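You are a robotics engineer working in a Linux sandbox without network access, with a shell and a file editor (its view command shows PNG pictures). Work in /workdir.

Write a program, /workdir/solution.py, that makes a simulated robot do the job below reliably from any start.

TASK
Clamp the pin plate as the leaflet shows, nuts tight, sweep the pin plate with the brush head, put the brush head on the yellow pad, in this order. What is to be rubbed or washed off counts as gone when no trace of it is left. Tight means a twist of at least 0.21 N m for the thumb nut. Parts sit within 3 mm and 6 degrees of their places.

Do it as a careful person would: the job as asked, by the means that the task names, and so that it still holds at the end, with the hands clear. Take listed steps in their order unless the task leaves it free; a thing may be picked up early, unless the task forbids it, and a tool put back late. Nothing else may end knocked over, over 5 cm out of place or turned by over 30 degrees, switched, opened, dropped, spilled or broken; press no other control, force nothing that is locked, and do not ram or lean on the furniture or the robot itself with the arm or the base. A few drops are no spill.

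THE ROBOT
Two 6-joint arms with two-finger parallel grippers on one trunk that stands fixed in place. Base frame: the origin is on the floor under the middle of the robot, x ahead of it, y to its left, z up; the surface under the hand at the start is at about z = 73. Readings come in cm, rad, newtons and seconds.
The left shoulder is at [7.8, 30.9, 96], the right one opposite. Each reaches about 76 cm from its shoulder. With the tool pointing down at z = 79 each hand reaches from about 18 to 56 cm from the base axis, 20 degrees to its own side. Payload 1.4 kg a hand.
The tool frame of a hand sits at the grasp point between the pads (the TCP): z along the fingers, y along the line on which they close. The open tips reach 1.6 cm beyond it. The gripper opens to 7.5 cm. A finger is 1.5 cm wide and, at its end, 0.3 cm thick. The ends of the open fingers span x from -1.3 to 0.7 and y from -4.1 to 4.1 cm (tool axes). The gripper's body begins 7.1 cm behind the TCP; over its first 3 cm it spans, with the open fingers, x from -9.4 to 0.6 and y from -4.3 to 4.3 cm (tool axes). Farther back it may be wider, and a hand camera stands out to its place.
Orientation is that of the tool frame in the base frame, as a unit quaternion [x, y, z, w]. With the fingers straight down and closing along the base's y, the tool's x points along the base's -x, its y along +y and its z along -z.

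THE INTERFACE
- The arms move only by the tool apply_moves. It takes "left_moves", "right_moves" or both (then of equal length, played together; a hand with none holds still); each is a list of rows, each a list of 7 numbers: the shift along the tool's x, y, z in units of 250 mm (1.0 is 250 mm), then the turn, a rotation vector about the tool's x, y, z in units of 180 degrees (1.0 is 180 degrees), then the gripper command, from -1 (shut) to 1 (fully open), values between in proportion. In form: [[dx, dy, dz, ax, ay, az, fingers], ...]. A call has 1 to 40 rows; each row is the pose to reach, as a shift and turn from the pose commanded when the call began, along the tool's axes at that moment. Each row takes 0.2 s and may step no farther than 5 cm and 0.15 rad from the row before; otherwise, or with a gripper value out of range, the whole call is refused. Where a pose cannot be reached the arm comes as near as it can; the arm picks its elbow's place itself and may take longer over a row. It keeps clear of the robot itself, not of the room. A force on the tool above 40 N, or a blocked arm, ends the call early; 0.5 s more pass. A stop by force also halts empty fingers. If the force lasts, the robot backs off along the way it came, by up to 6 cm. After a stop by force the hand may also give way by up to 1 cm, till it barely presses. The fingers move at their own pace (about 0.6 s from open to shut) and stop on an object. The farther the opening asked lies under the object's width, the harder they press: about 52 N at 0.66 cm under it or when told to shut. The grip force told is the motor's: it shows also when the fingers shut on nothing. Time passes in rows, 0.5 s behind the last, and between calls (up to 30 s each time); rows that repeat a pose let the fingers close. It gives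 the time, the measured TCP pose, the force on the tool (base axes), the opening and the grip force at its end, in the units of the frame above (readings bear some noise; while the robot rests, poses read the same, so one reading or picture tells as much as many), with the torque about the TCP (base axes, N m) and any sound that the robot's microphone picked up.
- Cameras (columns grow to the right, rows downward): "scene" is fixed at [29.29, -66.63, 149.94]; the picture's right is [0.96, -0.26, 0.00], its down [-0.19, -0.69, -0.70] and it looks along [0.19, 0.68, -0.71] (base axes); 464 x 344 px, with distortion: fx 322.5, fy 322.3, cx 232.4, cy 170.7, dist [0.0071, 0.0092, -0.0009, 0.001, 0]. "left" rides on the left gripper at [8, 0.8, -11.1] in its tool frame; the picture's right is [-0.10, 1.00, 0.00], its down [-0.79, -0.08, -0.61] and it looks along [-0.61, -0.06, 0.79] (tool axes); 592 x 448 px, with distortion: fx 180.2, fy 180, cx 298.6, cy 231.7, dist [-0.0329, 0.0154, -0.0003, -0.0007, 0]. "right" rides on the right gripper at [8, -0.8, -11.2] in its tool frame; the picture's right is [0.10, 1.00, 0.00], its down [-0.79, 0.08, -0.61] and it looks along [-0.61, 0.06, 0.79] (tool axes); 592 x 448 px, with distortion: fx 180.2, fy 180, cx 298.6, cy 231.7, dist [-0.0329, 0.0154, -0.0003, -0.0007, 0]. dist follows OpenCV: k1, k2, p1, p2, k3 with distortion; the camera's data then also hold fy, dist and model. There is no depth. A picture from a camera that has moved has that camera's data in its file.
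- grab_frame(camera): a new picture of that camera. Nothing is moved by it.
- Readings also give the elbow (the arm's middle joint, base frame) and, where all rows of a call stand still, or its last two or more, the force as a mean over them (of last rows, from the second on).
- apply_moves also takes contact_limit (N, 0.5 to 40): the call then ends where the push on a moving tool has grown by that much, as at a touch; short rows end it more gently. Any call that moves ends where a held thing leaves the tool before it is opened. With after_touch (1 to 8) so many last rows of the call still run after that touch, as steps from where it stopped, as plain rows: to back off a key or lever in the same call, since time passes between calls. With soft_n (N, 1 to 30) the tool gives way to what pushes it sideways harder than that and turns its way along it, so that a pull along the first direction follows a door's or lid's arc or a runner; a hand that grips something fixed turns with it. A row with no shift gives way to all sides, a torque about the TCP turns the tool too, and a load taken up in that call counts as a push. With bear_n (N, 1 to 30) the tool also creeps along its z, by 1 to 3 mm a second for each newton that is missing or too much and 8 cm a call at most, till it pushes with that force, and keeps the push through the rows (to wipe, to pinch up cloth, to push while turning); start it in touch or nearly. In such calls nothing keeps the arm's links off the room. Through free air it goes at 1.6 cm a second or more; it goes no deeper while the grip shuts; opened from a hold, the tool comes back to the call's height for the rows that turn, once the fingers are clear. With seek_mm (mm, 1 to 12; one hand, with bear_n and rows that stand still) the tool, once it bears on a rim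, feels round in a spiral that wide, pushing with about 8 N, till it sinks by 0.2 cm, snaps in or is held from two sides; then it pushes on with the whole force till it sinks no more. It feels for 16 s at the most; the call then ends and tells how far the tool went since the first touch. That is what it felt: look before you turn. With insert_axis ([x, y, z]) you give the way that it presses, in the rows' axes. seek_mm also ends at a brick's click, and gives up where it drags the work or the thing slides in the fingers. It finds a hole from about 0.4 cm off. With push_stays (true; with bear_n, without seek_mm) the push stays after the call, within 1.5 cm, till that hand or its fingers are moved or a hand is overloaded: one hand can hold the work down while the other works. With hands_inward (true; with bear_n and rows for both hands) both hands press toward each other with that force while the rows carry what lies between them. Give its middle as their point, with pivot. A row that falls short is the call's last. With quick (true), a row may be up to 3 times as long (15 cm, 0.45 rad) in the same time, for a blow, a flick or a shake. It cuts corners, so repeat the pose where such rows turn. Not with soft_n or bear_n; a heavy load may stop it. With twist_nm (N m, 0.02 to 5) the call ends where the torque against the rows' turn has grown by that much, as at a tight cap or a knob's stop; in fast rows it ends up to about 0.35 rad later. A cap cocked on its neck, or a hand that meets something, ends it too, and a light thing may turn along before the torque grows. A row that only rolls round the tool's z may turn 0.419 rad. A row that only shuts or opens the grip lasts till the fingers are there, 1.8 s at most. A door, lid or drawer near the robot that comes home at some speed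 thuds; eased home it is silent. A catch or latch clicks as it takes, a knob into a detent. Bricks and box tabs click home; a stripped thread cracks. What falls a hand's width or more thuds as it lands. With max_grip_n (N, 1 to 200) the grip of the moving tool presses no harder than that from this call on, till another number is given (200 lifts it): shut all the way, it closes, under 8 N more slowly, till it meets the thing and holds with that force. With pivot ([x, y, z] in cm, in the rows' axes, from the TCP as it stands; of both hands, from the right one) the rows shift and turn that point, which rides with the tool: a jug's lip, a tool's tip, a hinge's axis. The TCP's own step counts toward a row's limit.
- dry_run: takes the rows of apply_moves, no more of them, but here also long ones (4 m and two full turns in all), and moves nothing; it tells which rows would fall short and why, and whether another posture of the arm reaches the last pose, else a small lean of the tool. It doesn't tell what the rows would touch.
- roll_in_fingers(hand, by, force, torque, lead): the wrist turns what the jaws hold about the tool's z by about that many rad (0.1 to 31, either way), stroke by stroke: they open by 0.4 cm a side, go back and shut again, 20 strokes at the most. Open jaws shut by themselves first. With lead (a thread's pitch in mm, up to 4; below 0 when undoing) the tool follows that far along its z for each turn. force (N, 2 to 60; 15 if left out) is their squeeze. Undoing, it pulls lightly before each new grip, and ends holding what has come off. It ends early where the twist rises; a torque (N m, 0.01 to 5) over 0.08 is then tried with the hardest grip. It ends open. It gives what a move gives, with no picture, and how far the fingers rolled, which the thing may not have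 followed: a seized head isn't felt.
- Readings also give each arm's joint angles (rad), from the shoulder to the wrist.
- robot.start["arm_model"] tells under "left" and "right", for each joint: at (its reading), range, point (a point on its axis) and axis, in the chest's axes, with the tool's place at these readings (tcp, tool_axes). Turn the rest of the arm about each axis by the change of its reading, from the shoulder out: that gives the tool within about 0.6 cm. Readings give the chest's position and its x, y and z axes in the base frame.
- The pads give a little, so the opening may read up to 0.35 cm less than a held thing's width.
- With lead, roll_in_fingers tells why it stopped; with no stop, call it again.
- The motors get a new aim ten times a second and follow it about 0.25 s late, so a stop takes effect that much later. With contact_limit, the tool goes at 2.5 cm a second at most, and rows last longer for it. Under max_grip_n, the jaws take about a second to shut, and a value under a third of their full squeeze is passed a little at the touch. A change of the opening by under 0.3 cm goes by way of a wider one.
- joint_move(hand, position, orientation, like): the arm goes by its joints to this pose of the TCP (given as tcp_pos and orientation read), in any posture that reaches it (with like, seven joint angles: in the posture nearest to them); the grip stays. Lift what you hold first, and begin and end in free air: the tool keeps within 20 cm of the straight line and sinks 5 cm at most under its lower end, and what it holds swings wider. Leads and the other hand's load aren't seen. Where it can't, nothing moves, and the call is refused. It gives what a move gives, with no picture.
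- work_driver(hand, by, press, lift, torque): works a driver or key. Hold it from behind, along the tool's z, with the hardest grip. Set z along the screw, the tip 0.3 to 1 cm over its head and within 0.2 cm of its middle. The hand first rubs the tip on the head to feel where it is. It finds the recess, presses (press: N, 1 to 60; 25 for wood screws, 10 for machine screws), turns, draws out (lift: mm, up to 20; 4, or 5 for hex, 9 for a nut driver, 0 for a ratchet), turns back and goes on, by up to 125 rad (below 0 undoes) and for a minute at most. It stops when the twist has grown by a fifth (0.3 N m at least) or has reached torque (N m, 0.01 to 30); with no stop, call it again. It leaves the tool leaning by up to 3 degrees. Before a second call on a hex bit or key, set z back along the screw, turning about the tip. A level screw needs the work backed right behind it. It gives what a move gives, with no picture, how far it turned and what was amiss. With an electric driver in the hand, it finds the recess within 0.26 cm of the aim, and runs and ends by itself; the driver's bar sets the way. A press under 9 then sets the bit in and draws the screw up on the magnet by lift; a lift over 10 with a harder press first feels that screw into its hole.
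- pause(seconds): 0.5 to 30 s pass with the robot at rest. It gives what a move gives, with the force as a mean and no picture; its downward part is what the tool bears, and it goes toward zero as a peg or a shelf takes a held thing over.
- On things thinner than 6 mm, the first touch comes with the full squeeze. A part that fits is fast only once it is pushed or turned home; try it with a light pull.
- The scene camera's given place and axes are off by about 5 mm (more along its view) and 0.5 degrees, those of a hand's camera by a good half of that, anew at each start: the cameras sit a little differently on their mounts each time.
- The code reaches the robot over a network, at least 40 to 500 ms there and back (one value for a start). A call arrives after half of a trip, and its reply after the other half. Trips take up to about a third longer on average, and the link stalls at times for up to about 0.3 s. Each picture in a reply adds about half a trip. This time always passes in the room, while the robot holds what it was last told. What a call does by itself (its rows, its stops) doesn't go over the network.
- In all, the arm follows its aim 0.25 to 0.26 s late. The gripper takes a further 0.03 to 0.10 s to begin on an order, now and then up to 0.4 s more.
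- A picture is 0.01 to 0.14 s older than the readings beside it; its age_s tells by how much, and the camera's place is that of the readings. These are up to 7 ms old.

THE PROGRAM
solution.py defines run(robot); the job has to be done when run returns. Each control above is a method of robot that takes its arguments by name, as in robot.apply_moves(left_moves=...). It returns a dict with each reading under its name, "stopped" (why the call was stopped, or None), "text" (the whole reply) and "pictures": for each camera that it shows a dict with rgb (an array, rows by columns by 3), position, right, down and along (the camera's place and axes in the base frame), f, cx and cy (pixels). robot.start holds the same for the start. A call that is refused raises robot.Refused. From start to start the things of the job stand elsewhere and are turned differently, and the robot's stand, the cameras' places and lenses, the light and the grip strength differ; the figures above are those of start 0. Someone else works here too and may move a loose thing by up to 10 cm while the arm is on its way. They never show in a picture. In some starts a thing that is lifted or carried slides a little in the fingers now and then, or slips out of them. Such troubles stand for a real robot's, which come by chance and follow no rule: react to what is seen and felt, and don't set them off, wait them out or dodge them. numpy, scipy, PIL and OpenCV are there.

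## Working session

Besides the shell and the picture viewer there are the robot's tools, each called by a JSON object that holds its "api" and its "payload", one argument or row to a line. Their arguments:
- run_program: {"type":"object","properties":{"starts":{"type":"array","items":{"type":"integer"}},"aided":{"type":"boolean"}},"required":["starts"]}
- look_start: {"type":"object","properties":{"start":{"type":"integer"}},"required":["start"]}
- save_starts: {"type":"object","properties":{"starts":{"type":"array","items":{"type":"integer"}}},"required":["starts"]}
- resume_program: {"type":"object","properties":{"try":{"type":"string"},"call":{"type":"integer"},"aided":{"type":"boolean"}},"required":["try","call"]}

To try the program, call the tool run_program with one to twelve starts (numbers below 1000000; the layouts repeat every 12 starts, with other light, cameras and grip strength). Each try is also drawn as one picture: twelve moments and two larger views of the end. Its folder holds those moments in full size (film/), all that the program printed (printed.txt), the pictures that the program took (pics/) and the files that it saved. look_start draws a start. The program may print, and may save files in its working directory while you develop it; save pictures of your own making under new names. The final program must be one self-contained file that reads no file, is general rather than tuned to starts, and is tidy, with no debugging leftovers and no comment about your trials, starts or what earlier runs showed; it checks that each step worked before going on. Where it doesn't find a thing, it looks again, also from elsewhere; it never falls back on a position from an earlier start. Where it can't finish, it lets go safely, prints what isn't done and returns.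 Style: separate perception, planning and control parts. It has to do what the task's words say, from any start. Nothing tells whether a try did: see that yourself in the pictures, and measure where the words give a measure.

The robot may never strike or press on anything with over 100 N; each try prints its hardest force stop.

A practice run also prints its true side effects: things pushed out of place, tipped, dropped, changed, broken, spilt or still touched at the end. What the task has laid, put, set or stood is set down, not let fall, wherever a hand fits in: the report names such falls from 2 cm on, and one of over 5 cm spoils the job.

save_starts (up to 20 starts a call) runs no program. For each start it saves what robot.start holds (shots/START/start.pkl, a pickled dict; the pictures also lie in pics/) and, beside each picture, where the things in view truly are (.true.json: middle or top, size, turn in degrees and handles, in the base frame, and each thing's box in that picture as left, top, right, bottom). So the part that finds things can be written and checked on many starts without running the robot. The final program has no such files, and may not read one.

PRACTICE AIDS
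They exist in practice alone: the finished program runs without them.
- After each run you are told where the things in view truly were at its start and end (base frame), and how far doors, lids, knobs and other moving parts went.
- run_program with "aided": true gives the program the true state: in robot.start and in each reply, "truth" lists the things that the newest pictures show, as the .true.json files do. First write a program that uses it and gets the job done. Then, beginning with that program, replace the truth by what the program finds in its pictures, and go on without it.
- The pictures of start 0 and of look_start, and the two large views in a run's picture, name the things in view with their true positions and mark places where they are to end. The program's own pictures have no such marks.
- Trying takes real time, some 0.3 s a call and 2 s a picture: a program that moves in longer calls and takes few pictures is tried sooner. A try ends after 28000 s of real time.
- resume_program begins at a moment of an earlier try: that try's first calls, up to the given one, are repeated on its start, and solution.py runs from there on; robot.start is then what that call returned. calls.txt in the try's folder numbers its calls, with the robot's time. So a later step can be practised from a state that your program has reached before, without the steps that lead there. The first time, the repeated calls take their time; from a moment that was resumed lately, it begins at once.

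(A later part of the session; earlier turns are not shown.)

```bash
cd /workdir/dev; cat src/40_view.py
```

```text
# --------------------------------------------------------------------------------------
# Perception: pictures, edges, and where the camera is on the bench.
# --------------------------------------------------------------------------------------

EDGE_NOISE = 0.5


class View:
    """One picture, with its lens and the camera's pose."""

    def __init__(self, picture, pose=None):
        self.image = cv2.GaussianBlur(np.asarray(picture["rgb"], np.float32), (0, 0), 0.5)
        self.size = np.array(self.image.shape[1::-1])
        self.focal = np.array([picture["f"], picture.get("fy", picture["f"])])
        self.centre = np.array([picture["cx"], picture["cy"]])
        self.lens = picture.get("dist", (0.0,) * 5)
        axes = np.array([picture["right"], picture["down"], picture["along"]], float).T
        self.pose = make_pose(picture["position"], axes) if pose is None else pose
        self.covered = np.zeros(self.image.shape[:2], np.uint8)
        self.backdrop = []

    @property
    def eye(self):
        return self.pose[:3, 3]

    def colours(self):
        return Colours(self)

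    def project(self, points):
        """Pixels of points; those behind the camera land far outside the picture."""
        local = (points - self.eye) @ self.pose[:3, :3]
        flat = local[..., :2] / np.maximum(local[..., 2:], 0.05)
        flat /= np.maximum(length(flat)[..., None] / 6, 1)
        x, y = flat[..., 0], flat[..., 1]
        k1, k2, p1, p2, _ = self.lens
        r2 = np.minimum(x * x + y * y, 6.0)
        gain = 1 + k1 * r2 + k2 * r2 * r2
        bent = [x * gain + 2 * p1 * x * y + p2 * (r2 + 2 * x * x),
                y * gain + 2 * p2 * x * y + p1 * (r2 + 2 * y * y)]
        return np.stack(bent, -1) * self.focal + self.centre

    def sample(self, image, pixels, mode=cv2.INTER_LINEAR):
        flat = np.asarray(pixels, np.float32).reshape(-1, 2)
        padded = np.zeros(((len(flat) // 1024 + 1) * 1024, 2), np.float32)
        padded[:len(flat)] = flat
        values = cv2.remap(image, padded.reshape(-1, 1024, 2), None, mode, borderMode=cv2.BORDER_REPLICATE)
        return values.reshape(len(padded), -1)[:len(flat)].reshape(np.shape(pixels)[:-1] + image.shape[2:])

    def mask(self, pieces, margin):
        """The pixels that convex pieces cover, widened by a margin."""
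        mask = np.zeros(self.image.shape[:2], np.uint8)
        for piece in pieces:
            if ((piece - self.eye) @ self.pose[:3, 2]).max() > 0.5:
                hull = cv2.convexHull(self.project(piece).astype(np.float32))
                cv2.fillConvexPoly(mask, np.round(hull * 8).astype(np.int32), 1, shift=3)
        return cv2.dilate(mask, np.ones((2 * margin + 1,) * 2, np.uint8))

    def shows(self, points, covered):
        """Which points lie in the picture, outside a mask, and not behind the base or a rack."""
        pixels = self.project(points)
        seen = ((pixels > 2) & (pixels < self.size - 3)).all(-1)
        seen &= self.sample(covered, pixels, cv2.INTER_NEAREST) == 0
        toward = self.eye - points + 1e-9
        for block in BLOCKS:
            low = (np.r_[np.subtract(block.centre, block.half) + 0.05, 0] - points) / toward
            high = (np.r_[np.add(block.centre, block.half) - 0.05, block.top - 0.05] - points) / toward
            enter, leave = np.minimum(low, high).max(-1), np.maximum(low, high).min(-1)
            seen &= (enter > leave) | (leave < 0) | (enter > 1)
        return seen

    def gradients(self, points, normals):
        """How far each point's pixel moves along its normal for each cm that the point moves."""
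        moved = self.project(points[:, None] + 0.001 * np.eye(3)) - self.project(points)[:, None]
        return (moved * normals[:, None]).sum(-1) / 0.001


@dataclass
class Edges:
    """Model points, each matched with an edge in a view."""
    view: View
    points: np.ndarray
    normals: np.ndarray
    pixels: np.ndarray
    sought: int

    def misses(self, points):
        return ((self.pixels - self.view.project(points)) * self.normals).sum(1)

    def equations(self, points, origin, width):
        """Robust normal equations for a step (shift, turn about origin) of the points."""
        misses = self.misses(points)
        slopes = self.view.gradients(points, self.normals)
        slopes = np.c_[slopes, np.cross(points - origin, slopes)]
        weights = 1 / (1 + (misses / width) ** 2) ** 2 / max(EDGE_NOISE, width / 2) ** 2
        return slopes.T @ (slopes * weights[:, None]), slopes.T @ (weights * misses)


def find_edges(view, image, points, normals, mix, reach, least):
    """Looks along each normal for the steepest fall of image * mix, which is 1 across a full edge."""
    pixels = view.project(points)
    steps = np.arange(-reach - 1, reach + 1.1, 0.5)
    across = normals[:, ::-1] * (1, -1)
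    grid = (pixels[:, None, None] + steps[:, None, None] * normals[:, None, None]
            + np.array([-0.8, 0.0, 0.8])[:, None] * across[:, None, None])
    values = view.sample(image, grid, cv2.INTER_CUBIC).reshape(grid.shape[:3] + (mix.shape[1],))
    profile = (values.mean(2) * mix[:, None]).sum(2)
    fall, steps = profile[:, :-2] - profile[:, 2:], steps[1:-1]
    best = np.argmax(fall[:, 1:-1] * np.exp(-0.5 * (steps[1:-1] / reach) ** 2), 1) + 1
    before, peak, after = (fall[np.arange(len(fall)), best + k] for k in (-1, 0, 1))
    offset = steps[best] + 0.25 * np.clip((before - after) / np.minimum(before - 2 * peak + after, -1e-6), -1, 1)
    found = (peak > least) & (peak >= before) & (peak >= after)
    return Edges(view, points[found], normals[found], (pixels + offset[:, None] * normals)[found], len(points))


def colour_mix(inside, outside):
    """Channel weights that tell two colours apart, relying more on hue than on brightness."""
    level = (inside + outside) / 2 + 10.0
    contrast = (inside - outside) / level
    mix = contrast - 0.7 * contrast.mean(-1, keepdims=True)
    return mix / level / ((mix * contrast).sum(-1, keepdims=True) + 1e-3)


def image_normals(view, points, tangents):
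    along = unit(view.project(points + 0.01 * tangents) - view.project(points))
    return along[:, ::-1] * (-1, 1)


def match_bench(view, covered, reach):
    points, outward, inside, outside, walled = BENCH_EDGES
    wall_seen = walled & (((view.eye - points) * outward).sum(1) > 0)
    outside = np.where(wall_seen[:, None], COLOURS["shade"], outside)
    use = view.shows(points, covered)
    if reach > 4:
        use &= inside.sum(1) != sum(COLOURS["hole"])
    normals = image_normals(view, points[use], np.cross(UP, outward[use]))
    return find_edges(view, view.image, points[use], normals, colour_mix(inside[use], outside[use]), reach, 0.08)


def track_bench(view, covered, expected, spread, reaches):
    """Moves the view's pose till the bench's edges fit. Returns the share that fit and their information."""
    prior = np.linalg.inv(spread)
    for reach in reaches:
        edges = match_bench(view, covered, reach)
        for width in 0.6 * reach / np.array([1.0, 1.5, 2.0]):
            information, pull = edges.equations(edges.points, view.eye, max(width, 0.5))
            step = np.linalg.solve(information + prior, prior @ step_between(view.pose, expected) - pull)
            view.pose = nudged(view.pose, step)
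    fitting = (np.abs(edges.misses(edges.points)) < 1).sum()
    return fitting / max(edges.sought, 100), information


def locate_bench(views):
    """The bench frame in the robot's frame, from the blue and yellow hues of views placed in the latter."""
    def hue(colour):
        return np.clip(np.log((colour[..., 2] + 8.0) / (colour[..., 0] + 8.0)), -0.9, 0.7).astype(np.float32)

    def grid(xs, ys):
        return np.stack(np.meshgrid(np.arange(*xs, 0.5), np.arange(*ys, 0.5), indexing="ij"), -1)

    cells = grid((10, 90), (-80, 80))
    cells = np.dstack([cells, np.full(cells.shape[:2], TABLE_HEIGHT + MAT_TOP)])
    hues = np.array([hue(np.array(COLOURS[patch.colour])) for patch in PATCHES])
    best = (-np.inf, None)
    overheads = []
    for view in views:
        pixels = view.project(cells)
        seen = ((pixels > 0) & (pixels < view.size - 1)).all(-1) & (view.sample(view.covered, pixels) == 0)
        seen_hue = hue(view.sample(view.image, pixels))
        overheads.append((seen_hue - np.mean(seen_hue[seen])) * seen)
    overhead = np.sum(overheads, 0).astype(np.float32)
    for yaw in np.radians(np.arange(-30, 31, 2)):
        model = hues[patch_at(grid((-22, 22), (-48, 48)) @ turn("z", yaw)[:2, :2])]
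        _, score, _, (column, row) = cv2.minMaxLoc(cv2.matchTemplate(overhead, model, cv2.TM_CCOEFF_NORMED))
        if score > best[0]:
            best = (score, shift(*(cells[row, column, :2] + (22, 48)), TABLE_HEIGHT) @ turn("z", yaw))
    return best[1]


class ArmModel:
    """A Kalman filter for where an arm truly is on the bench, given what its motors read.

    It holds the base's place, the joints' zero errors, their sag under load, what is left over
    near the last posture seen, and the camera's place on its mount.
    """

    BASE, ZERO, SAG, NEAR, MOUNT = (slice(6 * k, 6 * k + 6) for k in range(5))
    NEAR_SPREAD = np.radians([0.06, 0.06, 0.08, 0.12, 0.15, 0.15])

    def __init__(self, side, bench):
        self.side, self.base, self.load = side, inverse(bench), 0.0
        self.anchor, self.calibrations = np.zeros(6), 0
        self.state = np.zeros(30)
        self.state[self.SAG] = np.radians([0, 0.04, 0.15, 0.6, 1.7, 0])
        self.spread = np.diag(np.r_[1.5, 1.5, 0.7, 0.015, 0.015, 0.03, [0.03] * 6,
                                    np.radians([0.01, 0.1, 0.2, 0.5, 0.8, 0.01]), self.NEAR_SPREAD,
                                    [0.16] * 3, [0.005] * 3] ** 2)
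        along = np.r_[CAMERA_MOUNT[side][:3, 2], 0, 0, 0]
        self.spread[self.MOUNT, self.MOUNT] += 0.35 ** 2 * np.outer(along, along)

    def nearness(self, joints):
        return np.exp(-0.5 * np.sum((joints - self.anchor) ** 2, -1, keepdims=True) / 0.45 ** 2)

    def torques(self, joints):
        return gravity_torques(joint_frames(self.side, joints), self.load)

    def joint_errors(self, joints):
        return (self.state[self.ZERO] + self.state[self.SAG] * self.torques(joints)
                + self.state[self.NEAR] * self.nearness(joints))

    def placed_base(self):
        foot = shift(*ARM_FOOT[self.side])
        return nudged(self.base @ foot, self.state[self.BASE]) @ inverse(foot)

    def shoulder(self):
        return place(self.placed_base(), ARM_FOOT[self.side])

    def mount(self):
        return nudged(CAMERA_MOUNT[self.side], self.state[self.MOUNT])

    def frames(self, joints):
        """The true joint and tool frames on the bench when the motors read these angles."""
        base = self.placed_base()
        return [base @ frame for frame in joint_frames(self.side, joints + self.joint_errors(joints))]

    def tool(self, reading):
        return self.frames(joints_for(self.side, reading))[6]

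    def joints_at(self, tool, rounds=3):
        """What the motors read when the tool truly has a pose on the bench."""
        true = joints_for(self.side, inverse(self.placed_base()) @ tool)
        joints = true - self.joint_errors(self.anchor)
        for _ in range(rounds):
            joints = true - self.joint_errors(joints)
        return joints

    def joints_near(self, tools):
        """Joint readings for a row of tool poses. Where one is out of reach, its height is kept before all else."""
        low, high, weights = JOINT_LOW + 0.025, JOINT_HIGH - 0.025, np.array([1, 1, 3, 15, 15, 15])
        joints = self.joints_at(tools, rounds=2)
        beyond, joints = slack_of(joints) < 0.025, np.clip(joints, low, high)
        for _ in range(10 if beyond.any() else 0):
            near, frames = joints[beyond], self.frames(joints[beyond])
            (axes, points), tcp = joint_axes(frames), frames[6][:, :3, 3]
            miss = np.c_[tools[beyond, :3, 3] - tcp, vector_of(tools[beyond] @ inverse(frames[6]))] * weights
            slopes = np.concatenate([np.cross(axes, tcp[:, None] - points), axes], -1) * weights
            push = (slopes * miss[:, None]).sum(-1)
            free = np.where(push < 0, near > low, near < high)
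            slopes = slopes * free[..., None]
            step = np.linalg.solve(slopes @ np.swapaxes(slopes, 1, 2) + 30 * np.eye(6), (push * free)[..., None])
            joints[beyond] = np.clip(near + step[..., 0], low, high)
        return joints

    def reading_for(self, tool):
        return joint_frames(self.side, self.joints_at(tool))[6]

    def expect(self, reading):
        """The camera's pose at a reading, its covariance, and its slopes by the state."""
        joints = joints_for(self.side, reading)
        kept = np.ones(30)
        kept[self.NEAR] = self.nearness(joints)
        self.anchor, self.state = joints, self.state * kept
        self.spread *= np.outer(kept, kept)
        self.spread[self.NEAR, self.NEAR] += np.diag((1.1 - kept[self.NEAR] ** 2) * self.NEAR_SPREAD ** 2)
        frames, torques = self.frames(joints), self.torques(joints)
        camera = frames[6] @ self.mount()
        axes, points = joint_axes(frames)
        by_joint = np.r_[np.cross(axes, camera[:3, 3] - points).T, axes.T]
        by_base = np.eye(6)
        by_base[:3, 3:] = np.cross(np.eye(3), camera[:3, 3] - points[0]).T
        slopes = np.c_[by_base, by_joint, by_joint * torques, by_joint, np.kron(np.eye(2), frames[6][:3, :3])]
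        return camera, slopes @ self.spread @ slopes.T, slopes

    def learn(self, slopes, step, information):
        """Takes in a fitted step of a quantity with these slopes, and the information behind the fit."""
        spread = slopes @ self.spread @ slopes.T
        gain = self.spread @ slopes.T
        self.state = self.state + gain @ np.linalg.solve(spread, step)
        self.spread = self.spread - gain @ information @ np.linalg.solve(np.eye(6) + spread @ information, gain.T)
        self.spread = (self.spread + self.spread.T) / 2

    def calibrate(self, view, opening):
        """Learns where the camera sits on its mount from the outline of the empty fingers."""
        expected = view.pose = self.mount()
        prior = np.linalg.inv(self.spread[self.MOUNT, self.MOUNT])
        light = np.log(view.image.sum(2) + 20)
        for reach in (12, 4, 3, 2, 1.5, 1.5):
            points, normals = silhouette(view, finger_pieces(opening, FINGER_OUTLINE), 2.0)
            points, normals = points[points[:, 2] > -4.5], normals[points[:, 2] > -4.5]
            pixels = view.project(points)
            if reach > 4:
                shifts = np.array(list(itertools.product(range(-reach, reach + 1), repeat=2)))
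                rise = (view.sample(light, pixels + shifts[:, None] + 1.5 * normals)
                        - view.sample(light, pixels + shifts[:, None] - 1.5 * normals))
                best = shifts[np.clip(rise, -0.5, 0.5).mean(1).argmax()]
                view.pose = view.pose @ shift(*(-best * length(view.eye) / view.focal))
                continue
            inside = np.median(view.sample(view.image, pixels - 4 * normals), 0).sum()
            outside = view.sample(view.image, pixels + (reach + 1) * normals).sum(1)
            clear = outside > 1.6 * inside
            mix = np.ones(3) / (inside - outside[clear, None])
            edges = find_edges(view, view.image, points[clear], normals[clear], mix, reach, 0.12)
            for _ in range(2):
                information, pull = edges.equations(edges.points, view.eye, 0.4 * reach)
                pull = prior @ step_between(view.pose, expected) - pull
                view.pose = nudged(view.pose, np.linalg.solve(information + prior, pull))
        if (np.abs(edges.misses(edges.points)) < 0.6).sum() > 0.5 * len(points):
            self.learn(np.eye(30)[self.MOUNT], step_between(expected, view.pose), information)
            self.calibrations += 1

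    def register(self, view, reading, clutter):
        """Gives the view its true pose and learns from it. Tells whether the bench was recognised."""
        expected, spread, slopes = self.expect(reading)
        view.pose = expected
        covered = view.covered | view.mask(clutter, 2)
        doubt = 2.5 * view.focal[0] * np.sqrt(np.trace(spread[:3, :3]) / 20 ** 2 + np.trace(spread[3:, 3:]))
        tries = [(np.zeros(6), min(doubt, 20))] + [(np.zeros(6), 20)]
        tries += [(np.r_[0, 0, 0, 0.06 * sign * axis], 14) for axis in np.eye(3) for sign in (-1, 1)]
        best = (0.0, expected, None)
        for start, reach in tries:
            view.pose = nudged(expected, start)
            reaches = [r for r in (20, 14, 9, 6) if r <= reach] + [4, 2.5, 1.5]
            share, information = track_bench(view, covered, expected, spread, reaches)
            best = max(best, (share, view.pose, information), key=lambda entry: entry[0])
            if best[0] > 0.6:
                break
        share, pose, information = best
        view.share = share  #D
        view.pose, step = expected, step_between(expected, pose)
        if share < 0.3:
            return False
        if step @ np.linalg.solve(np.eye(6) + information @ spread, information @ step) > 11 ** 2:
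            note("   surprise", round(share, 2), step=step)  #D
            self.spread[self.NEAR, self.NEAR] += np.diag(2 * self.NEAR_SPREAD ** 2)
            return False
        view.pose = pose
        self.learn(slopes, step, information)
        return True
```

```bash
cd /workdir/dev; cat src/20_bench.py src/25_hand.py src/27_parts.py src/28_relief.py src/30_kinematics.py
```

```text
# --------------------------------------------------------------------------------------
# What the workplace looks like. The bench frame has its origin on the table under the
# middle of the fixture base, x away from the robot and y along the base.
# --------------------------------------------------------------------------------------

COLOURS = {
    "mat": (62, 98, 108), "wood": (160, 128, 88), "steel": (140, 143, 142), "shade": (70, 78, 78),
    "white": (200, 202, 190), "pad": (200, 170, 30), "sheet": (48, 100, 68), "hole": (50, 50, 50),
    "ring": (190, 160, 70), "floor": (100, 98, 105), "tray": (70, 70, 72),
}
TABLE_HEIGHT = 73.0
MAT_TOP, BASE_TOP, RACK_TOP = 0.8, 3.8, 2.1
BUTTON_HOLES = [(1.5, 5.8), (-1.5, -5.8)]
PIN_HOLES = [(-1.5, 5.8), (1.5, -5.8)]
STOP_HOLES = [(3.9, 2.8), (3.9, -2.8)]
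HEEL_HOLES = [(0.0, 13.4), (0.0, -13.4)]
STUDS = [(0.0, 10.2), (0.0, -10.2)]
STUD_RADIUS, STUD_TOP = 0.4, 10.2
LEAFLET_WIDTH, TRAY_TOP = 42.0, 3.0
WASHER_STANDS, STAND_RADIUS, STAND_TOP = [(-9.9, -21.0), (-9.9, -26.5)], 0.65, 1.6


@dataclass
class Patch:
    """A level rectangle (half: its two half sizes) or disc (half: its radius) of one colour."""
    colour: str
    around: str
    centre: tuple
    half: object
    top: float
    block: bool = False

    def covers(self, xy):
        offset = np.asarray(xy)[..., :2] - self.centre
        return length(offset) < self.half if np.isscalar(self.half) else (np.abs(offset) < self.half).all(-1)

    def rim(self):
        """Points on the rim and its outward normals there."""
        if np.isscalar(self.half):
            outward = ring(1.0, 0.0, 12)
            return (*self.centre, self.top) + self.half * outward, outward
        points, normals = [], []
        for axis, sign in itertools.product((0, 1), (-1, 1)):
            count = int(np.clip(2 * self.half[1 - axis] / 0.9, 0, 60))
            side = np.zeros((count, 3))
            side[:, axis] = sign * self.half[axis]
            side[:, 1 - axis] = np.linspace(-1, 1, count + 2)[1:-1] * self.half[1 - axis]
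            points.append(side + (*self.centre, self.top))
            normals.append(np.tile(sign * np.eye(3)[axis], (count, 1)))
        return np.vstack(points), np.vstack(normals)


TABLE = Patch("wood", "floor", (17.6, 0.0), (40.0, 70.0), 0.0)
SHEET = Patch("sheet", "wood", (9.45, -12.5), (10.0, 19.95), 0.0)
MAT = Patch("mat", "wood", (-2.53, 0.0), (15.97, 42.02), MAT_TOP - 0.1)
PAD = Patch("pad", "mat", (9.0, 34.5), (3.85, 5.1), MAT_TOP)
BASE = Patch("steel", "mat", (0.0, 0.0), (8.0, 15.2), BASE_TOP, True)
RACKS = [Patch("white", "mat", (-2.5, 29.0), (4.3, 7.3), RACK_TOP, True),
         Patch("white", "mat", (1.7, -23.5), (1.6, 4.1), RACK_TOP, True)]
RACK_HOLES = [(-2.5 + x, 29.0 + y) for x in (-3, 3) for y in (-6, 0, 6)]
POST_RACK_HOLES = [(1.7, -21.0), (1.7, -26.0)]
PATCHES = [
    TABLE, SHEET, MAT, PAD, Patch("white", "mat", (-17.3, 0.0), (0.75, 5.55), MAT_TOP), BASE, *RACKS,
    *[Patch("hole", "steel", (x, 0.0), (0.2, 14.5), BASE_TOP) for x in (-6, -3, 3, 6)],
    *[Patch("ring", "steel", xy, 0.93, BASE_TOP) for xy in PIN_HOLES],
    *[Patch("hole", "steel", xy, 0.34, BASE_TOP) for xy in BUTTON_HOLES + STOP_HOLES],
    *[Patch("hole", "steel", xy, 0.45, BASE_TOP) for xy in HEEL_HOLES],
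    *[Patch("hole", "white", xy, 0.38, RACK_TOP) for xy in RACK_HOLES],
    *[Patch("hole", "white", xy, 0.46, RACK_TOP) for xy in POST_RACK_HOLES],
]
BLOCKS = [patch for patch in PATCHES if patch.block]


def patch_at(xy):
    """Index of the uppermost patch at each place."""
    index = np.zeros(np.shape(xy)[:-1], int)
    for k, patch in enumerate(PATCHES):
        index[patch.covers(xy)] = k
    return index


def bench_edges():
    """Edge points, outward normals, the colours inside and outside, and which edges top a wall."""
    rows = []
    for k, patch in enumerate(PATCHES):
        points, normals = patch.rim()
        keep = (patch_at(points - 0.1 * normals) == k) & ((patch is not TABLE) | (normals[:, 0] < 0))
        beyond = patch_at(points + 0.1 * normals)
        for point, normal, other in zip(points[keep], normals[keep], beyond[keep]):
            around = PATCHES[other].colour if PATCHES[other] is SHEET else patch.around
            rows.append((point, normal, COLOURS[patch.colour], COLOURS[around], patch.block))
    return [np.array(column) for column in zip(*rows)]


BENCH_EDGES = bench_edges()

# The hand, as convex pieces in the tool frame. A finger is given by its cross sections,
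# each as z, the range in x, and the range in y counted from its pad.
FULL_OPENING = 7.5
FINGERTIP = 1.6
CAMERA_MOUNT = {
    "left": make_pose((8.0, 0.8, -11.11), rotation_of(np.radians((-28.45, -31.40, 91.77)))),
    "right": make_pose((8.0, -0.8, -11.11), rotation_of(np.radians((-30.53, -27.76, 81.10)))),
}
FINGER_OUTLINE = [(1.57, (-0.59, 0.59), (0, 0.29)), (-0.41, (-2.17, 0.35), (0, 0.76)),
                  (-5.13, (-6.97, 0.75), (0.43, 2.24))]
FINGER_SOLID = [(FINGERTIP, (-0.65, 0.7), (0, 0.32)), (-0.4, (-2.2, 0.7), (0, 0.75)),
                (-7.1, (-9.2, 0.8), (0, 2.8))]
HAND_BODY = [corners((-9.4, 0.8), (-5.0, 5.0), (-10.1, -7.1)),
             corners((-7.5, -1.3), (-3.1, 3.1), (-21.0, -10.1)),
             corners((-1.3, 9.0), (-1.6, 1.6), (-14.0, -11.6)),
             place(shift(8.0, 0.0, -11.1) @ turn("y", -0.66), corners((-2.2, 2.2), (-3.1, 3.1), (-2.8, 0.2)))]


def finger_pieces(opening, sections=FINGER_SOLID):
    levels = [corners(xs, np.add(ys, opening / 2), [z]) for z, xs, ys in sections]
    return [np.vstack(pair) * (1, sign, 1) for sign in (-1, 1) for pair in zip(levels, levels[1:])]


def hand_pieces(opening):
    return finger_pieces(opening) + HAND_BODY


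def cone(low, high, lower, upper=None):
    return np.vstack([ring(lower, low), ring(upper or lower, high)])


def turned(*segments):
    """Convex pieces of a round part from (low, high, radius[, upper radius]), centred on its length."""
    return [cone(*segment) - UP * segments[-1][1] / 2 for segment in segments]


def slab(long, wide, thick):
    return [corners((-long / 2, long / 2), (-wide / 2, wide / 2), (-thick / 2, thick / 2))]


@dataclass(eq=False)
class Kind:
    """A sort of part. Its frame lies in its middle, with z up as it is fitted and x along a slab.

    tints gives each piece its colour, handle numbers the piece by which it is held, and
    reversible is true where it may be fitted upside down.
    """
    name: str
    count: int
    tints: list
    pieces: list
    handle: int = 0
    round: bool = True
    reversible: bool = False
    mass: float = 0.03

    def __post_init__(self):
        self.tints = self.tints * (len(self.pieces) // len(self.tints))
        self.vertices = np.vstack(self.pieces)
        self.half = self.vertices.max(0)
        self.width = np.ptp(self.pieces[self.handle][:, 1])
        self.radius = length(self.vertices).max()
        self.rim = np.vstack([(piece[:, None] + piece)[np.triu_indices(8)] / 2 if len(piece) == 8 else piece[::2]
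                              for piece in self.pieces] + [self.half * UP, -self.half * UP])
        self.planes = [ConvexHull(piece).equations for piece in self.pieces]
        cloud = (np.outer(np.arange(6000), 1.220744085 ** -np.arange(1, 4)) % 1 * 2 - 1) * self.half
        self.filling = {tint: cloud[self.contains(cloud, tint)][:100] for tint in self.tints}

    def contains(self, points, tint=None):
        """Which points lie inside the part, or inside its pieces of one tint."""
        return np.any([(points @ planes[:, :3].T + planes[:, 3]).max(1) < 0
                       for planes, own in zip(self.planes, self.tints) if tint in (None, own)], 0)

    def solid(self, pose):
        return [place(pose, piece) for piece in self.pieces]


STEM = 1.25
PEG = ((0, 0.25, 0.2, 0.37), (0.25, STEM, 0.37))
BUTTON = Kind("rest button", 2, ["black"], turned(*PEG, (STEM, 2.4, 0.68)), 2)
PIN = Kind("locating pin", 2, ["brass"], turned(*PEG, (STEM, 2.4, 0.68), (2.4, 3.07, 0.38), (3.07, 3.6, 0.38, 0.15)), 2)
STOP = Kind("stop pin", 2, ["red"], turned(*PEG, (STEM, 3.52, 0.92), (3.52, 3.9, 0.92, 0.73)), 2)
POST = Kind("heel post", 2, ["black"], turned((0, 0.27, 0.31, 0.48), (0.27, STEM, 0.48), (STEM, 4.2, 1.07),
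                                              (4.2, 4.7, 0.39), (4.7, 5.0, 0.39, 0.21)), 2)
SLEEVE = Kind("buffer sleeve", 2, ["green"], turned((0, 2.6, 0.88)), reversible=True)
PLATE = Kind("pin plate", 1, ["slate"], slab(16.0, 5.6, 1.8), round=False, mass=0.4)
STRAP = Kind("strap clamp", 2, ["blue"], slab(7.8, 2.3, 1.2), round=False, reversible=True)
WASHER = Kind("thick washer", 2, ["bright"], turned((0, 0.5, 1.12)), reversible=True)
NUT = Kind("thumb nut", 2, ["brass"], turned((0, 0.9, 0.92), (0.9, 1.6, 1.43)), 1)
BRUSH = Kind("brush head", 1, ["grey", "grey", "collar", "orange", "orange"],
             [corners((-3.1, 3.1), (-1.42, 1.42), (-4.5, 0.0)), cone(0.7, 4.5, 1.35), cone(0.0, 0.7, 1.45),
              corners((-3.5, -3.1), (-1.8, 1.8), (-3.78, 0.25)), corners((3.1, 3.5), (-1.8, 1.8), (-3.78, 0.25))],
             1, round=False, mass=0.1)
KINDS = [BRUSH, PLATE, STRAP, STOP, SLEEVE, POST, NUT, PIN, BUTTON, WASHER]
SOCKETS = {POST: POST_RACK_HOLES + HEEL_HOLES, **dict.fromkeys((BUTTON, PIN, STOP), RACK_HOLES + BUTTON_HOLES + PIN_HOLES + STOP_HOLES)}
PLATE_TOP = BASE_TOP + 2.95
STRAP_STUD_HOLE, STRAP_HEEL_HOLE = (-0.6, 0.0), (2.6, 0.0)


@dataclass(eq=False)
class Part:
    """One part. It is confirmed once it has been doubted and then found again at the same place."""
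    kind: Kind
    pose: np.ndarray
    fitted: bool = False
    confirmed: bool = False

    @property
    def solid(self):
        return self.kind.solid(self.pose)


class Relief:
    """The height of the topmost surface at each place of the bench."""

    CELL = 0.125
    LOW, HIGH = np.array([-32.0, -70.0]), np.array([48.0, 70.0])
    PLACES = np.stack(np.meshgrid(np.arange(LOW[0], HIGH[0], CELL), np.arange(LOW[1], HIGH[1], CELL), indexing="ij"), -1)

    def __init__(self, heights):
        self.heights, self.wider = heights.astype(np.float32), {}

    @classmethod
    def cells(cls, points):
        index = np.rint((points[..., :2] - cls.LOW) / cls.CELL).astype(int)
        return tuple(np.clip(index[..., k], 0, cls.PLACES.shape[k] - 1) for k in (0, 1))

    def at(self, points):
        return self.heights[self.cells(np.asarray(points))]

    def covered_with(self, pieces):
        relief = Relief(self.heights)
        for piece in pieces:
            window = tuple(slice(cells.min(), cells.max() + 1) for cells in self.cells(piece))
            planes = ConvexHull(piece).equations
            rise = np.where(np.abs(planes[:, 2]) < 1e-6, 1e-6, planes[:, 2])
            limits = -(self.PLACES[window] @ planes[:, :2].T + planes[:, 3]) / rise
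            top, bottom = limits[..., rise > 0].min(-1), limits[..., rise < 0].max(-1)
            relief.heights[window] = np.maximum(relief.heights[window], np.where(top > bottom, top, -np.inf))
        return relief

    def widened(self, margin):
        if margin not in self.wider:
            width = 2 * int(round(margin / self.CELL)) + 1
            disc = cv2.getStructuringElement(cv2.MORPH_ELLIPSE, (width, width))
            self.wider[margin] = Relief(cv2.dilate(self.heights, disc))
        return self.wider[margin]

    def gap(self, poses, points):
        """How high above the relief the points of a body stay, at each of its poses."""
        if poses.ndim == 3 and len(poses) > 1 and len(poses) * len(points) > 100000:
            return np.concatenate([self.gap(half, points) for half in np.array_split(poses, 2)])
        placed = place(poses, points)
        return (placed[..., 2] - self.at(placed)).min(-1)


PATCH_MAP = patch_at(Relief.PLACES)
FLOOR = Relief(np.array([MAT_TOP if patch is MAT else patch.top for patch in PATCHES])[PATCH_MAP]).covered_with(
    [cone(0, STAND_TOP, STAND_RADIUS) + (*xy, 0) for xy in WASHER_STANDS])
NOTHING = Relief(np.full(PATCH_MAP.shape, -20.0))
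STUD_SOLIDS = [cone(BASE_TOP, STUD_TOP, STUD_RADIUS) + (*xy, 0) for xy in STUDS]


# --------------------------------------------------------------------------------------
# The arm's geometry: both arms in one convention, in the robot's base frame.
# --------------------------------------------------------------------------------------

SIDES = ("left", "right")
ARM_FOOT = {"left": (6.0, 30.0, 96.0), "right": (6.0, -30.0, 96.0)}
ARM_LINKS = [("z", (0, 0, 0)), ("y", (2.0, 0, 0)), ("y", (0, 0, 26.4)), ("y", (-6.0, 0, 24.5)),
             ("x", (0, 0, 7.4)), ("z", (0, 0, 0))]
WRIST_TO_TCP = np.array([4.4, 0.0, 16.63])
JOINT_LOW = np.array([-1.6, -1.53, 0.42, -1.53, -1.53, -2.05])
JOINT_HIGH = np.array([1.6, 2.05, 3.05, 1.53, 1.53, 2.05])


def joint_frames(side, joints):
    """The frames of the six joints, followed by that of the tool."""
    frames = [shift(*ARM_FOOT[side])]
    for k, (axis, offset) in enumerate(ARM_LINKS):
        frames.append(frames[-1] @ shift(*offset) @ turn(axis, joints[..., k]))
    return frames[1:] + [frames[-1] @ shift(*WRIST_TO_TCP)]


def joints_for(side, tool):
    """Joint angles for tool poses. The arm is stretched toward a pose that lies too far."""
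    wrist = tool[..., :3, 3] - tool[..., :3, :3] @ WRIST_TO_TCP - ARM_FOOT[side]
    heading = np.arctan2(wrist[..., 1], wrist[..., 0])
    local = turn("z", -heading) @ tool
    pitch = np.arctan2(local[..., 0, 2], local[..., 2, 2]) % (2 * np.pi)
    yaw = -np.arcsin(np.clip(local[..., 1, 2], -1, 1))
    roll = np.arctan2(local[..., 1, 0], local[..., 1, 1])
    (out, _, _), (_, _, upper), (back, _, ahead), (_, _, short) = (link[1] for link in ARM_LINKS[1:5])
    fore = np.hypot(back, ahead)
    u = length(wrist[..., :2]) - out - short * np.sin(pitch)
    v = wrist[..., 2] - short * np.cos(pitch)
    cosine = (u * u + v * v - upper ** 2 - fore ** 2) / (2 * upper * fore)
    bend = np.arccos(np.clip(cosine, -1, 1))
    shoulder = np.arctan2(u, v) - np.arctan2(fore * np.sin(bend), upper + fore * np.cos(bend))
    elbow = bend + np.arctan2(-back, ahead)
    return np.stack([heading, shoulder, elbow, pitch - shoulder - elbow, yaw, roll], -1)


def slack_of(joints):
    """By how much (rad) joint angles stay inside their ranges."""
    return np.minimum(joints - JOINT_LOW, JOINT_HIGH - joints).min(-1)


def joint_axes(frames):
    """Directions of the joints' axes and points on them."""
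    axes = [frame[..., :3, "xyz".index(link[0])] for frame, link in zip(frames, ARM_LINKS)]
    return np.stack(axes, -2), np.stack([frame[..., :3, 3] for frame in frames[:6]], -2)


def gravity_torques(frames, load):
    """Torques (N m) that the arm's weight and a load (kg) at the TCP put on the joints."""
    axes, points = joint_axes(frames)
    _, shoulder, elbow, wrist, hand, _ = np.moveaxis(points, -2, 0)
    masses = [(1.3, (shoulder + elbow) / 2, 2), (1.2, (elbow + wrist) / 2, 3), (0.4, hand, 4),
              (0.9, place(frames[6], (-4.4, 0, -10)), 6), (load, frames[6][..., :3, 3], 6)]
    sideways = np.cross(axes, UP)
    return sum(0.0981 * mass * ((centre[..., None, :] - points) * sideways).sum(-1) * (np.arange(6) < carriers)
               for mass, centre, carriers in masses)
```

```bash
cd /workdir/dev; cat src/50_scene.py; cat dbg.py e0.py
```

```text
# --------------------------------------------------------------------------------------
# Perception: what is known to be on the bench.
# --------------------------------------------------------------------------------------

def levelled(kind, pose):
    """The pose turned into the nearest one in which the part lies level."""
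    axis = pose[:3, 2]
    wanted = np.sign(axis[2]) * UP if abs(axis[2]) > 0.7 else unit(axis * (1, 1, 0))
    pose = nudged(pose, np.r_[0, 0, 0, vector_between(axis, wanted)])
    if not kind.round:
        pose = nudged(pose, np.r_[0, 0, 0, vector_between(pose[:3, 0], pose[:3, 0] * (1, 1, 0))])
    return pose


class Scene:
    """The furnishings, the parts whose places are known, and those that were forgotten as doubtful.

    leniency grows with each search of the whole bench that leaves a part missing.
    """

    def __init__(self):
        self.furnishings, self.parts, self.forgotten, self.leniency = [], [], [], 0.0

    def forget(self, parts):
        self.parts = [part for part in self.parts if part not in parts]
        self.forgotten += parts

    def loose(self):
        return [part for part in self.parts if not part.fitted]

    def missing(self):
        """How many parts of each kind have no known place."""
        counts = {kind: kind.count - sum(part.kind is kind for part in self.parts) for kind in KINDS}
        return {kind: count for kind, count in counts.items() if count}

    def complete(self, kind):
        return sum(part.fitted and part.kind is kind for part in self.parts) == kind.count

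    def solids(self, *without):
        return STUD_SOLIDS + [piece for part in self.parts if part not in without for piece in part.solid]

    def relief(self, *without):
        return FLOOR.covered_with(self.furnishings + self.solids(*without))

    def support(self):
        """What a loose part can lie on."""
        return FLOOR.covered_with([part.solid[0] for part in self.parts if part.fitted and part.kind is PLATE])

    def search(self, views, around=None):
        """Looks for the missing parts in views: everywhere, or within a hand's move around a place."""
        def handicap(kind, pose):
            doubts = sum(part.kind is kind and length((part.pose - pose)[:3, 3]) < 1 for part in self.forgotten)
            return 0.2 * doubts if around is None or doubts < 3 else np.inf

        region = TABLE.covers(Relief.PLACES) & (Relief.PLACES[..., 0] < 32) & (np.abs(Relief.PLACES[..., 1]) < 60)
        region &= NOTHING.covered_with(self.furnishings).widened(0.6).heights < -1
        if around is not None:
            region &= length(Relief.PLACES - around[:2]) < 16
        search = Search(views, self.support(), FLOOR.covered_with(self.furnishings + STUD_SOLIDS), self.parts, self.leniency)
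        for kind, count in self.missing().items():
            self.parts += search.find(kind, count, region, handicap)
        if around is None and self.missing():
            self.leniency = min(self.leniency + 0.08, 0.24)

    def close_search(self, part, views):
        """A search in which the hand and the other parts hide what they stand in front of."""
        search = Search(views, self.support(), self.relief(part), leniency=self.leniency)
        foot = place(part.pose, part.kind.rim)[:, 2].min()
        others = [piece for other in self.parts if other is not part for piece in other.solid if piece[:, 2].max() > foot + 0.3]
        for view, hidden in zip(views, search.hidden):
            distance = length((part.pose[:3, 3] - view.eye)[:2])
            hidden |= view.mask([piece for piece in others if length((piece.mean(0) - view.eye)[:2]) < distance], 1)
        return search

    def refit(self, part, views):
        """Fits a loose part anew to close views. Tells whether it is still about where it was."""
        kind, search = part.kind, self.close_search(part, views)
        guesses = [(levelled(kind, part.pose), True)]
        if length(step_between(guesses[0][0], part.pose)[3:]) > 0.05:
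            guesses.append((part.pose, False))
        if kind is PIN and abs(part.pose[2, 2]) < 0.7:
            guesses += [(pose @ turn("x", np.pi), level) for pose, level in guesses]
        merit, pose = search.best_of(kind, guesses)
        note("refit", kind.name, f"merit {merit:.2f}", step=step_between(part.pose, pose), pose=pose, kind=kind)  #D
        if not search.accepts(kind, merit, pose):
            return False
        part.pose = search.right_way_round(kind, pose) if kind is STRAP else pose
        return True

    def vanished(self, view, around):
        """The loose parts near a place that a view shows to be no longer where they were."""
        gone = []
        for part in self.loose():
            if length(part.pose[:3, 3] - around) < 15 and not part.confirmed:
                search = self.close_search(part, [view])
                if view.shows(place(part.pose, part.kind.rim), search.hidden[0]).mean() > 0.7:
                    rating = search.rating(part.kind, part.pose)
                    if rating < 0.25: note("   low", part.kind.name, f"{rating:.2f}", pose=part.pose, kind=part.kind)  #D
                    if rating < -0.1:
                        gone.append(part)
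        return gone

    def shown(self, part, views, faintly=False):
        """Whether views show a part where it is thought to be."""
        kind, pose, search = part.kind, part.pose, self.close_search(part, views)
        sights = search.sights(kind, pose)
        fitted = fit_outline(kind, pose, doubt(0.2, 0.01, 0.01, 0.1), sights, (3, 2, 1.5, 1))
        rating, agreement = search.rating(kind, fitted), outline_agreement(kind, fitted, sights)
        note("sits", kind.name, f"rating {rating:.2f} agreement {agreement:.2f}", step=step_between(pose, fitted), pose=pose, kind=kind)  #D
        clear = rating + agreement > 0.1 if faintly else rating > 0 and agreement > 0.3
        return bool(clear and length(fitted[:3, 3] - pose[:3, 3]) < 0.3)


def height_on_stud(goal, view):
    """How far above its seat a view shows a round part on its stud."""
    heights = np.arange(-0.2, goal.depth, 0.05)
    return max(heights[outline_scores(view, goal.kind, goal.pose, heights[:, None] * UP).argmax()], 0.0)


def outline_scores(view, kind, pose, offsets):
    """How much speaks for a part's outline in a view, for each of some shifts of its pose."""
    points, normals = silhouette(view, kind.solid(pose), 1.0)
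    points = points + offsets[:, None]
    pixels = view.project(points)
    evidence = functools.reduce(np.maximum, [view.colours.evidence(tint) for tint in kind.filling])
    inside, outside = (view.sample(view.image, pixels + side * normals) for side in (-1.0, 1.0))
    contrast = np.minimum(length((inside - outside) / (inside + outside + 20)) / 0.2, 1)
    ending = view.sample(evidence, pixels - 1.5 * normals) - view.sample(evidence, pixels + 1.5 * normals)
    return ((contrast - 0.5 + 0.3 * ending) * view.shows(points, view.covered)).sum(1)


def fit_in_hand(kind, hold, views):
    """Where a part lies in the fingers of the first view's hand, given where it was thought to.

    It may have slid between the pads, and a long part may have swung too. The hand's own camera
    cannot tell a slide along its line of sight: that is left to a second view, if there is one.
    """
    tool = views[0].tool
    sight = unit((hold[:3, 3] - place(inverse(tool), views[0].eye)) * (1, 0, 1))
    axes = tool[:3, :3] @ np.array([np.cross((0, 1, 0), sight), (0, 1, 0), sight]).T
    spread = np.diag(np.square((0.1, 0.03, 0.04, 0.003, 0.003 if kind.round else 0.05, 0.003)))
    spread = np.kron(np.eye(2), axes) @ spread @ np.kron(np.eye(2), axes).T
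    steps = np.arange(-8, 9) * 0.1

    def merits(pose, across):
        slides, step = corners(across, [0], steps) @ axes.T, step_between(tool @ hold, pose)
        unlikely = np.log1p(length(step[:3] + slides) ** 2 / 0.15 ** 2) + 3 * np.log1p(length(step[3:]) ** 2 / 0.04 ** 2)
        own, *others = [outline_scores(view, kind, pose, slides).reshape(len(across), -1) for view in views]
        return own.max(1).repeat(len(steps)) + np.ravel(sum(others)) - 2.0 * unlikely, slides

    guesses = []
    for swing in np.radians([0] if kind.round else np.arange(-36, 37, 6)):
        pose = tool @ shift(*PINCH) @ turn("y", swing) @ shift(*-PINCH) @ hold
        scores, slides = merits(pose, steps)
        guesses.append((scores.max(), shift(*slides[scores.argmax()]) @ pose))
    sights = [(view, view.covered) for view in views]
    guesses = [tool @ hold] + [pose for _, pose in sorted(guesses, key=first, reverse=True)[:3]]
    fits = [fit_outline(kind, guess, spread, sights) for guess in guesses]
    pose = max(fits, key=lambda pose: merits(pose, [0])[0][len(steps) // 2])
    note("  in hand", len(views), [float(round(outline_agreement(kind, pose, [sight]), 2)) for sight in sights], step=step_between(hold, inverse(tool) @ pose), pose=pose, kind=kind)  #D
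    return inverse(tool) @ pose


def plate_shades(view):
    """The log brightness of the clamped plate's top between its pins; not a number where it is hidden."""
    places = np.stack(np.meshgrid(np.arange(-2.5, 2.51, 0.1), np.arange(-5.2, 5.21, 0.1), [PLATE_TOP]), -1)[:, :, 0]
    light = np.log(view.sample(view.image, view.project(places)).mean(-1) + 12)
    shades = cv2.GaussianBlur(cv2.morphologyEx(light, cv2.MORPH_OPEN, np.ones((7, 7), np.uint8)), (0, 0), 3)
    return np.where(view.shows(places, view.covered), shades, np.nan)


def unevenness(shades):
    """How far the lightest place stands out."""
    return np.nanmax(shades) - np.nanmedian(shades)


import pickle, time, traceback, base64, zlib, copy
np.set_printoptions(precision=2,suppress=True,linewidth=200)
LOG=[];CTX={'calls':0,'truth':None,'time':0,'t0':time.time(),'states':[]}
D=np.radians;NOTES=open('notes.txt','w')
KN={k.name:k for k in KINDS}
def TP(x,y,z,heading=0,lean=0): return shift(x,y,z)@tool_turn(D(heading),D(lean))
class Counting:
    def __init__(s,robot): s.r=robot;s.start=robot.start;s.Refused=robot.Refused;CTX['truth']=robot.start.get('truth')
    def __getattr__(s,n):
        f=getattr(s.r,n)
        def g(**kw):
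            CTX['calls']+=1;r=f(**kw)
            if r.get('truth') and n=='grab_frame':
                names={t['name'] for t in r['truth']};CTX['truth']=r['truth']+([t for t in CTX['truth'] or [] if t['name'] not in names and CTX.get('last')==CTX['calls']-1]);CTX['last']=CTX['calls']
            CTX['time']=r.get('time',CTX['time'])
            if r.get('stopped') and 'contact_limit' not in kw and 'twist_nm' not in kw: note('      stopped:',r['stopped'],r.get('left_opening'),r.get('right_opening'))
            for l in r['text'].split('\n'):
                if 'sound' in l or 'heard' in l: note('      sound:',l[:100])
            return r
        return g
def true_place(kind,near):
    c=[(place(inverse(CTX['BT']),t['centre']),t['tilt']) for t in CTX['truth'] or [] if t['name']==kind.name]
    return min(c,key=lambda e:length(e[0]-near),default=None)
def note(*a,step=None,miss=None,pose=None,kind=None,quiet=False):
    s=' '.join(map(str,a))
    if miss is not None: s+=f' {miss.round(1)}'
    if step is not None: s+=f' mm {(step[:3]*10).round(1)} deg {np.degrees(step[3:]).round(1)}'
    if pose is not None:
        if LOG: LOG[-1].setdefault('pieces',[]).append((s,kind.solid(pose)))
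        t=true_place(kind,pose[:3,3]);s+=f' at {pose[:3,3].round(1)} tilt {np.degrees(np.arccos(pose[2,2].clip(-1,1))):.0f}'
        if t is not None and length(t[0]-pose[:3,3])<4:
            s+=f' | err mm {((pose[:3,3]-t[0])*10).round(1)} true tilt {t[1]}';quiet=quiet and length(t[0]-pose[:3,3])<.2
    if not quiet: NOTES.write(f"{CTX['calls']:4d} p{len(LOG)-1:<3d} {s}\n");NOTES.flush()
def keep(arm,view,pic,other=()):
    pic=dict(pic);pic['rgb']=cv2.imencode('.png',np.asarray(pic['rgb']))[1]
    LOG.append(dict(pose=view.pose,tool=view.tool,side=arm.side,opening=arm.opening,pic=pic,share=view.share,reading=arm.reading,truth=CTX['truth'],hold=arm.hold,held=arm.held and arm.held.kind.name,calls=CTX['calls'],other=other,back=[(p.kind.name,p.pose) for p in view.backdrop]))
    if not view.placed: note('   low share',round(view.share,2),joints_for(arm.side,arm.reading))
def desc(T): return f'lean{np.degrees(np.arccos(-T[2,2])):3.0f} hd{np.degrees(np.arctan2(-T[0,1],T[1,1])):5.0f} pit{np.degrees(np.arcsin(-T[2,0])):4.0f} jaw{np.degrees(np.arcsin(T[2,1])):4.0f}'
def describe(m):
    h=f"== t={CTX['time']:.0f} real={time.time()-CTX['t0']:.0f}"
    if m is None:
        note(h,'NO PLAN');CTX['noplan']=CTX.get('noplan',0)+1
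        if CTX['noplan']>2: raise KeyboardInterrupt
    elif isinstance(m,Shove): note(h,'SHOVE',SIDES[m.arm],m.part.kind.name,m.part.pose[:3,3],m.end[:3,3],desc(m.tools[0]))
    else: note(h,f'{m.part.kind.name} {SIDES[m.arm]} {m.cost:.1f}',m.part.pose[:3,3].round(1),desc(m.start@m.grip),'->',m.end[:3,3].round(1),desc(m.end@m.grip),'' if m.goal else 'STOP')
def checkpoint(job):
    H=job.hands;CTX['job']=job
    st=dict(calls=CTX['calls'],pics=len(LOG),BT=CTX['BT'],furn=job.scene.furnishings,parts=[(p.kind.name,p.pose,p.fitted) for p in job.scene.parts],lenses=[(v.size,v.focal,v.centre,v.lens,v.covered) for v in H.lenses.values()],
      arms=[dict(model=copy.deepcopy(a.model.__dict__),command=a.command,grip=a.grip,parked=a.parked) for a in H.arms],swept=job.swept,kind='')
    CTX['states'].append(st)
    if time.time()-CTX['t0']>CTX.get('limit',5400): raise KeyboardInterrupt
def dump(): pickle.dump(dict(log=LOG,states=CTX['states']),open('log.pkl','wb'))
PlainJob=Job;plain_run=run
def Job(robot):
    robot=Counting(robot)
    if 'STATE' not in globals():
        B=first_bench_pose(robot.start);CTX['BT']=shift(47.3,2.0+5*round((B[1,3]-2)/5),73)
        return PlainJob(robot)
    st=pickle.loads(zlib.decompress(base64.b64decode(STATE)));CTX['BT']=st['BT'];CTX['calls']=st['calls']
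    r=robot.r.pause(seconds=.5);CTX['calls']+=1;robot.start=r
    H=Hands.__new__(Hands);H.arms=[Arm(robot,h,st['BT']) for h in SIDES];H.scene=Scene();H.first_views=[];H.surveys=1;H.searched=True
    H.scene.furnishings=st['furn'];H.scene.parts=[Part(KN[n],T,f) for n,T,f in st['parts']]
    for p in H.scene.parts: p.merit=1
    for a,s in zip(H.arms,st['arms']):
        a.model.__dict__.update(s['model']);a.command=s['command'];a.grip=s['grip'];a.parked=s['parked']
    H.planner=Planner(H.scene,[a.model for a in H.arms]);H.lenses={}
    for a,l in zip(H.arms,st['lenses']):
        v=H.lenses[a]=View.__new__(View);v.size,v.focal,v.centre,v.lens,v.covered=l;v.image=np.zeros(v.covered.shape+(3,),'f4')
    plain=globals()['Hands'];globals()['Hands']=lambda robot:H;job=PlainJob(robot);globals()['Hands']=plain;job.swept=st.get('swept',False)
    for g in sum(job.leaflet,[]): g.part=next((p for p in job.scene.parts if p.fitted and p.kind is g.kind and length((p.pose-g.pose)[:2,3])<.5),None)
    if 'prepare' in globals(): prepare(job)
    return job
def run(robot):
    try: plain_run(robot);note('== END t=%.0f real=%.0f'%(CTX['time'],time.time()-CTX['t0']))
    except (Exception,KeyboardInterrupt): print(traceback.format_exc()[-300:]);note('!CRASH',traceback.format_exc())
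    finally: dump()
```

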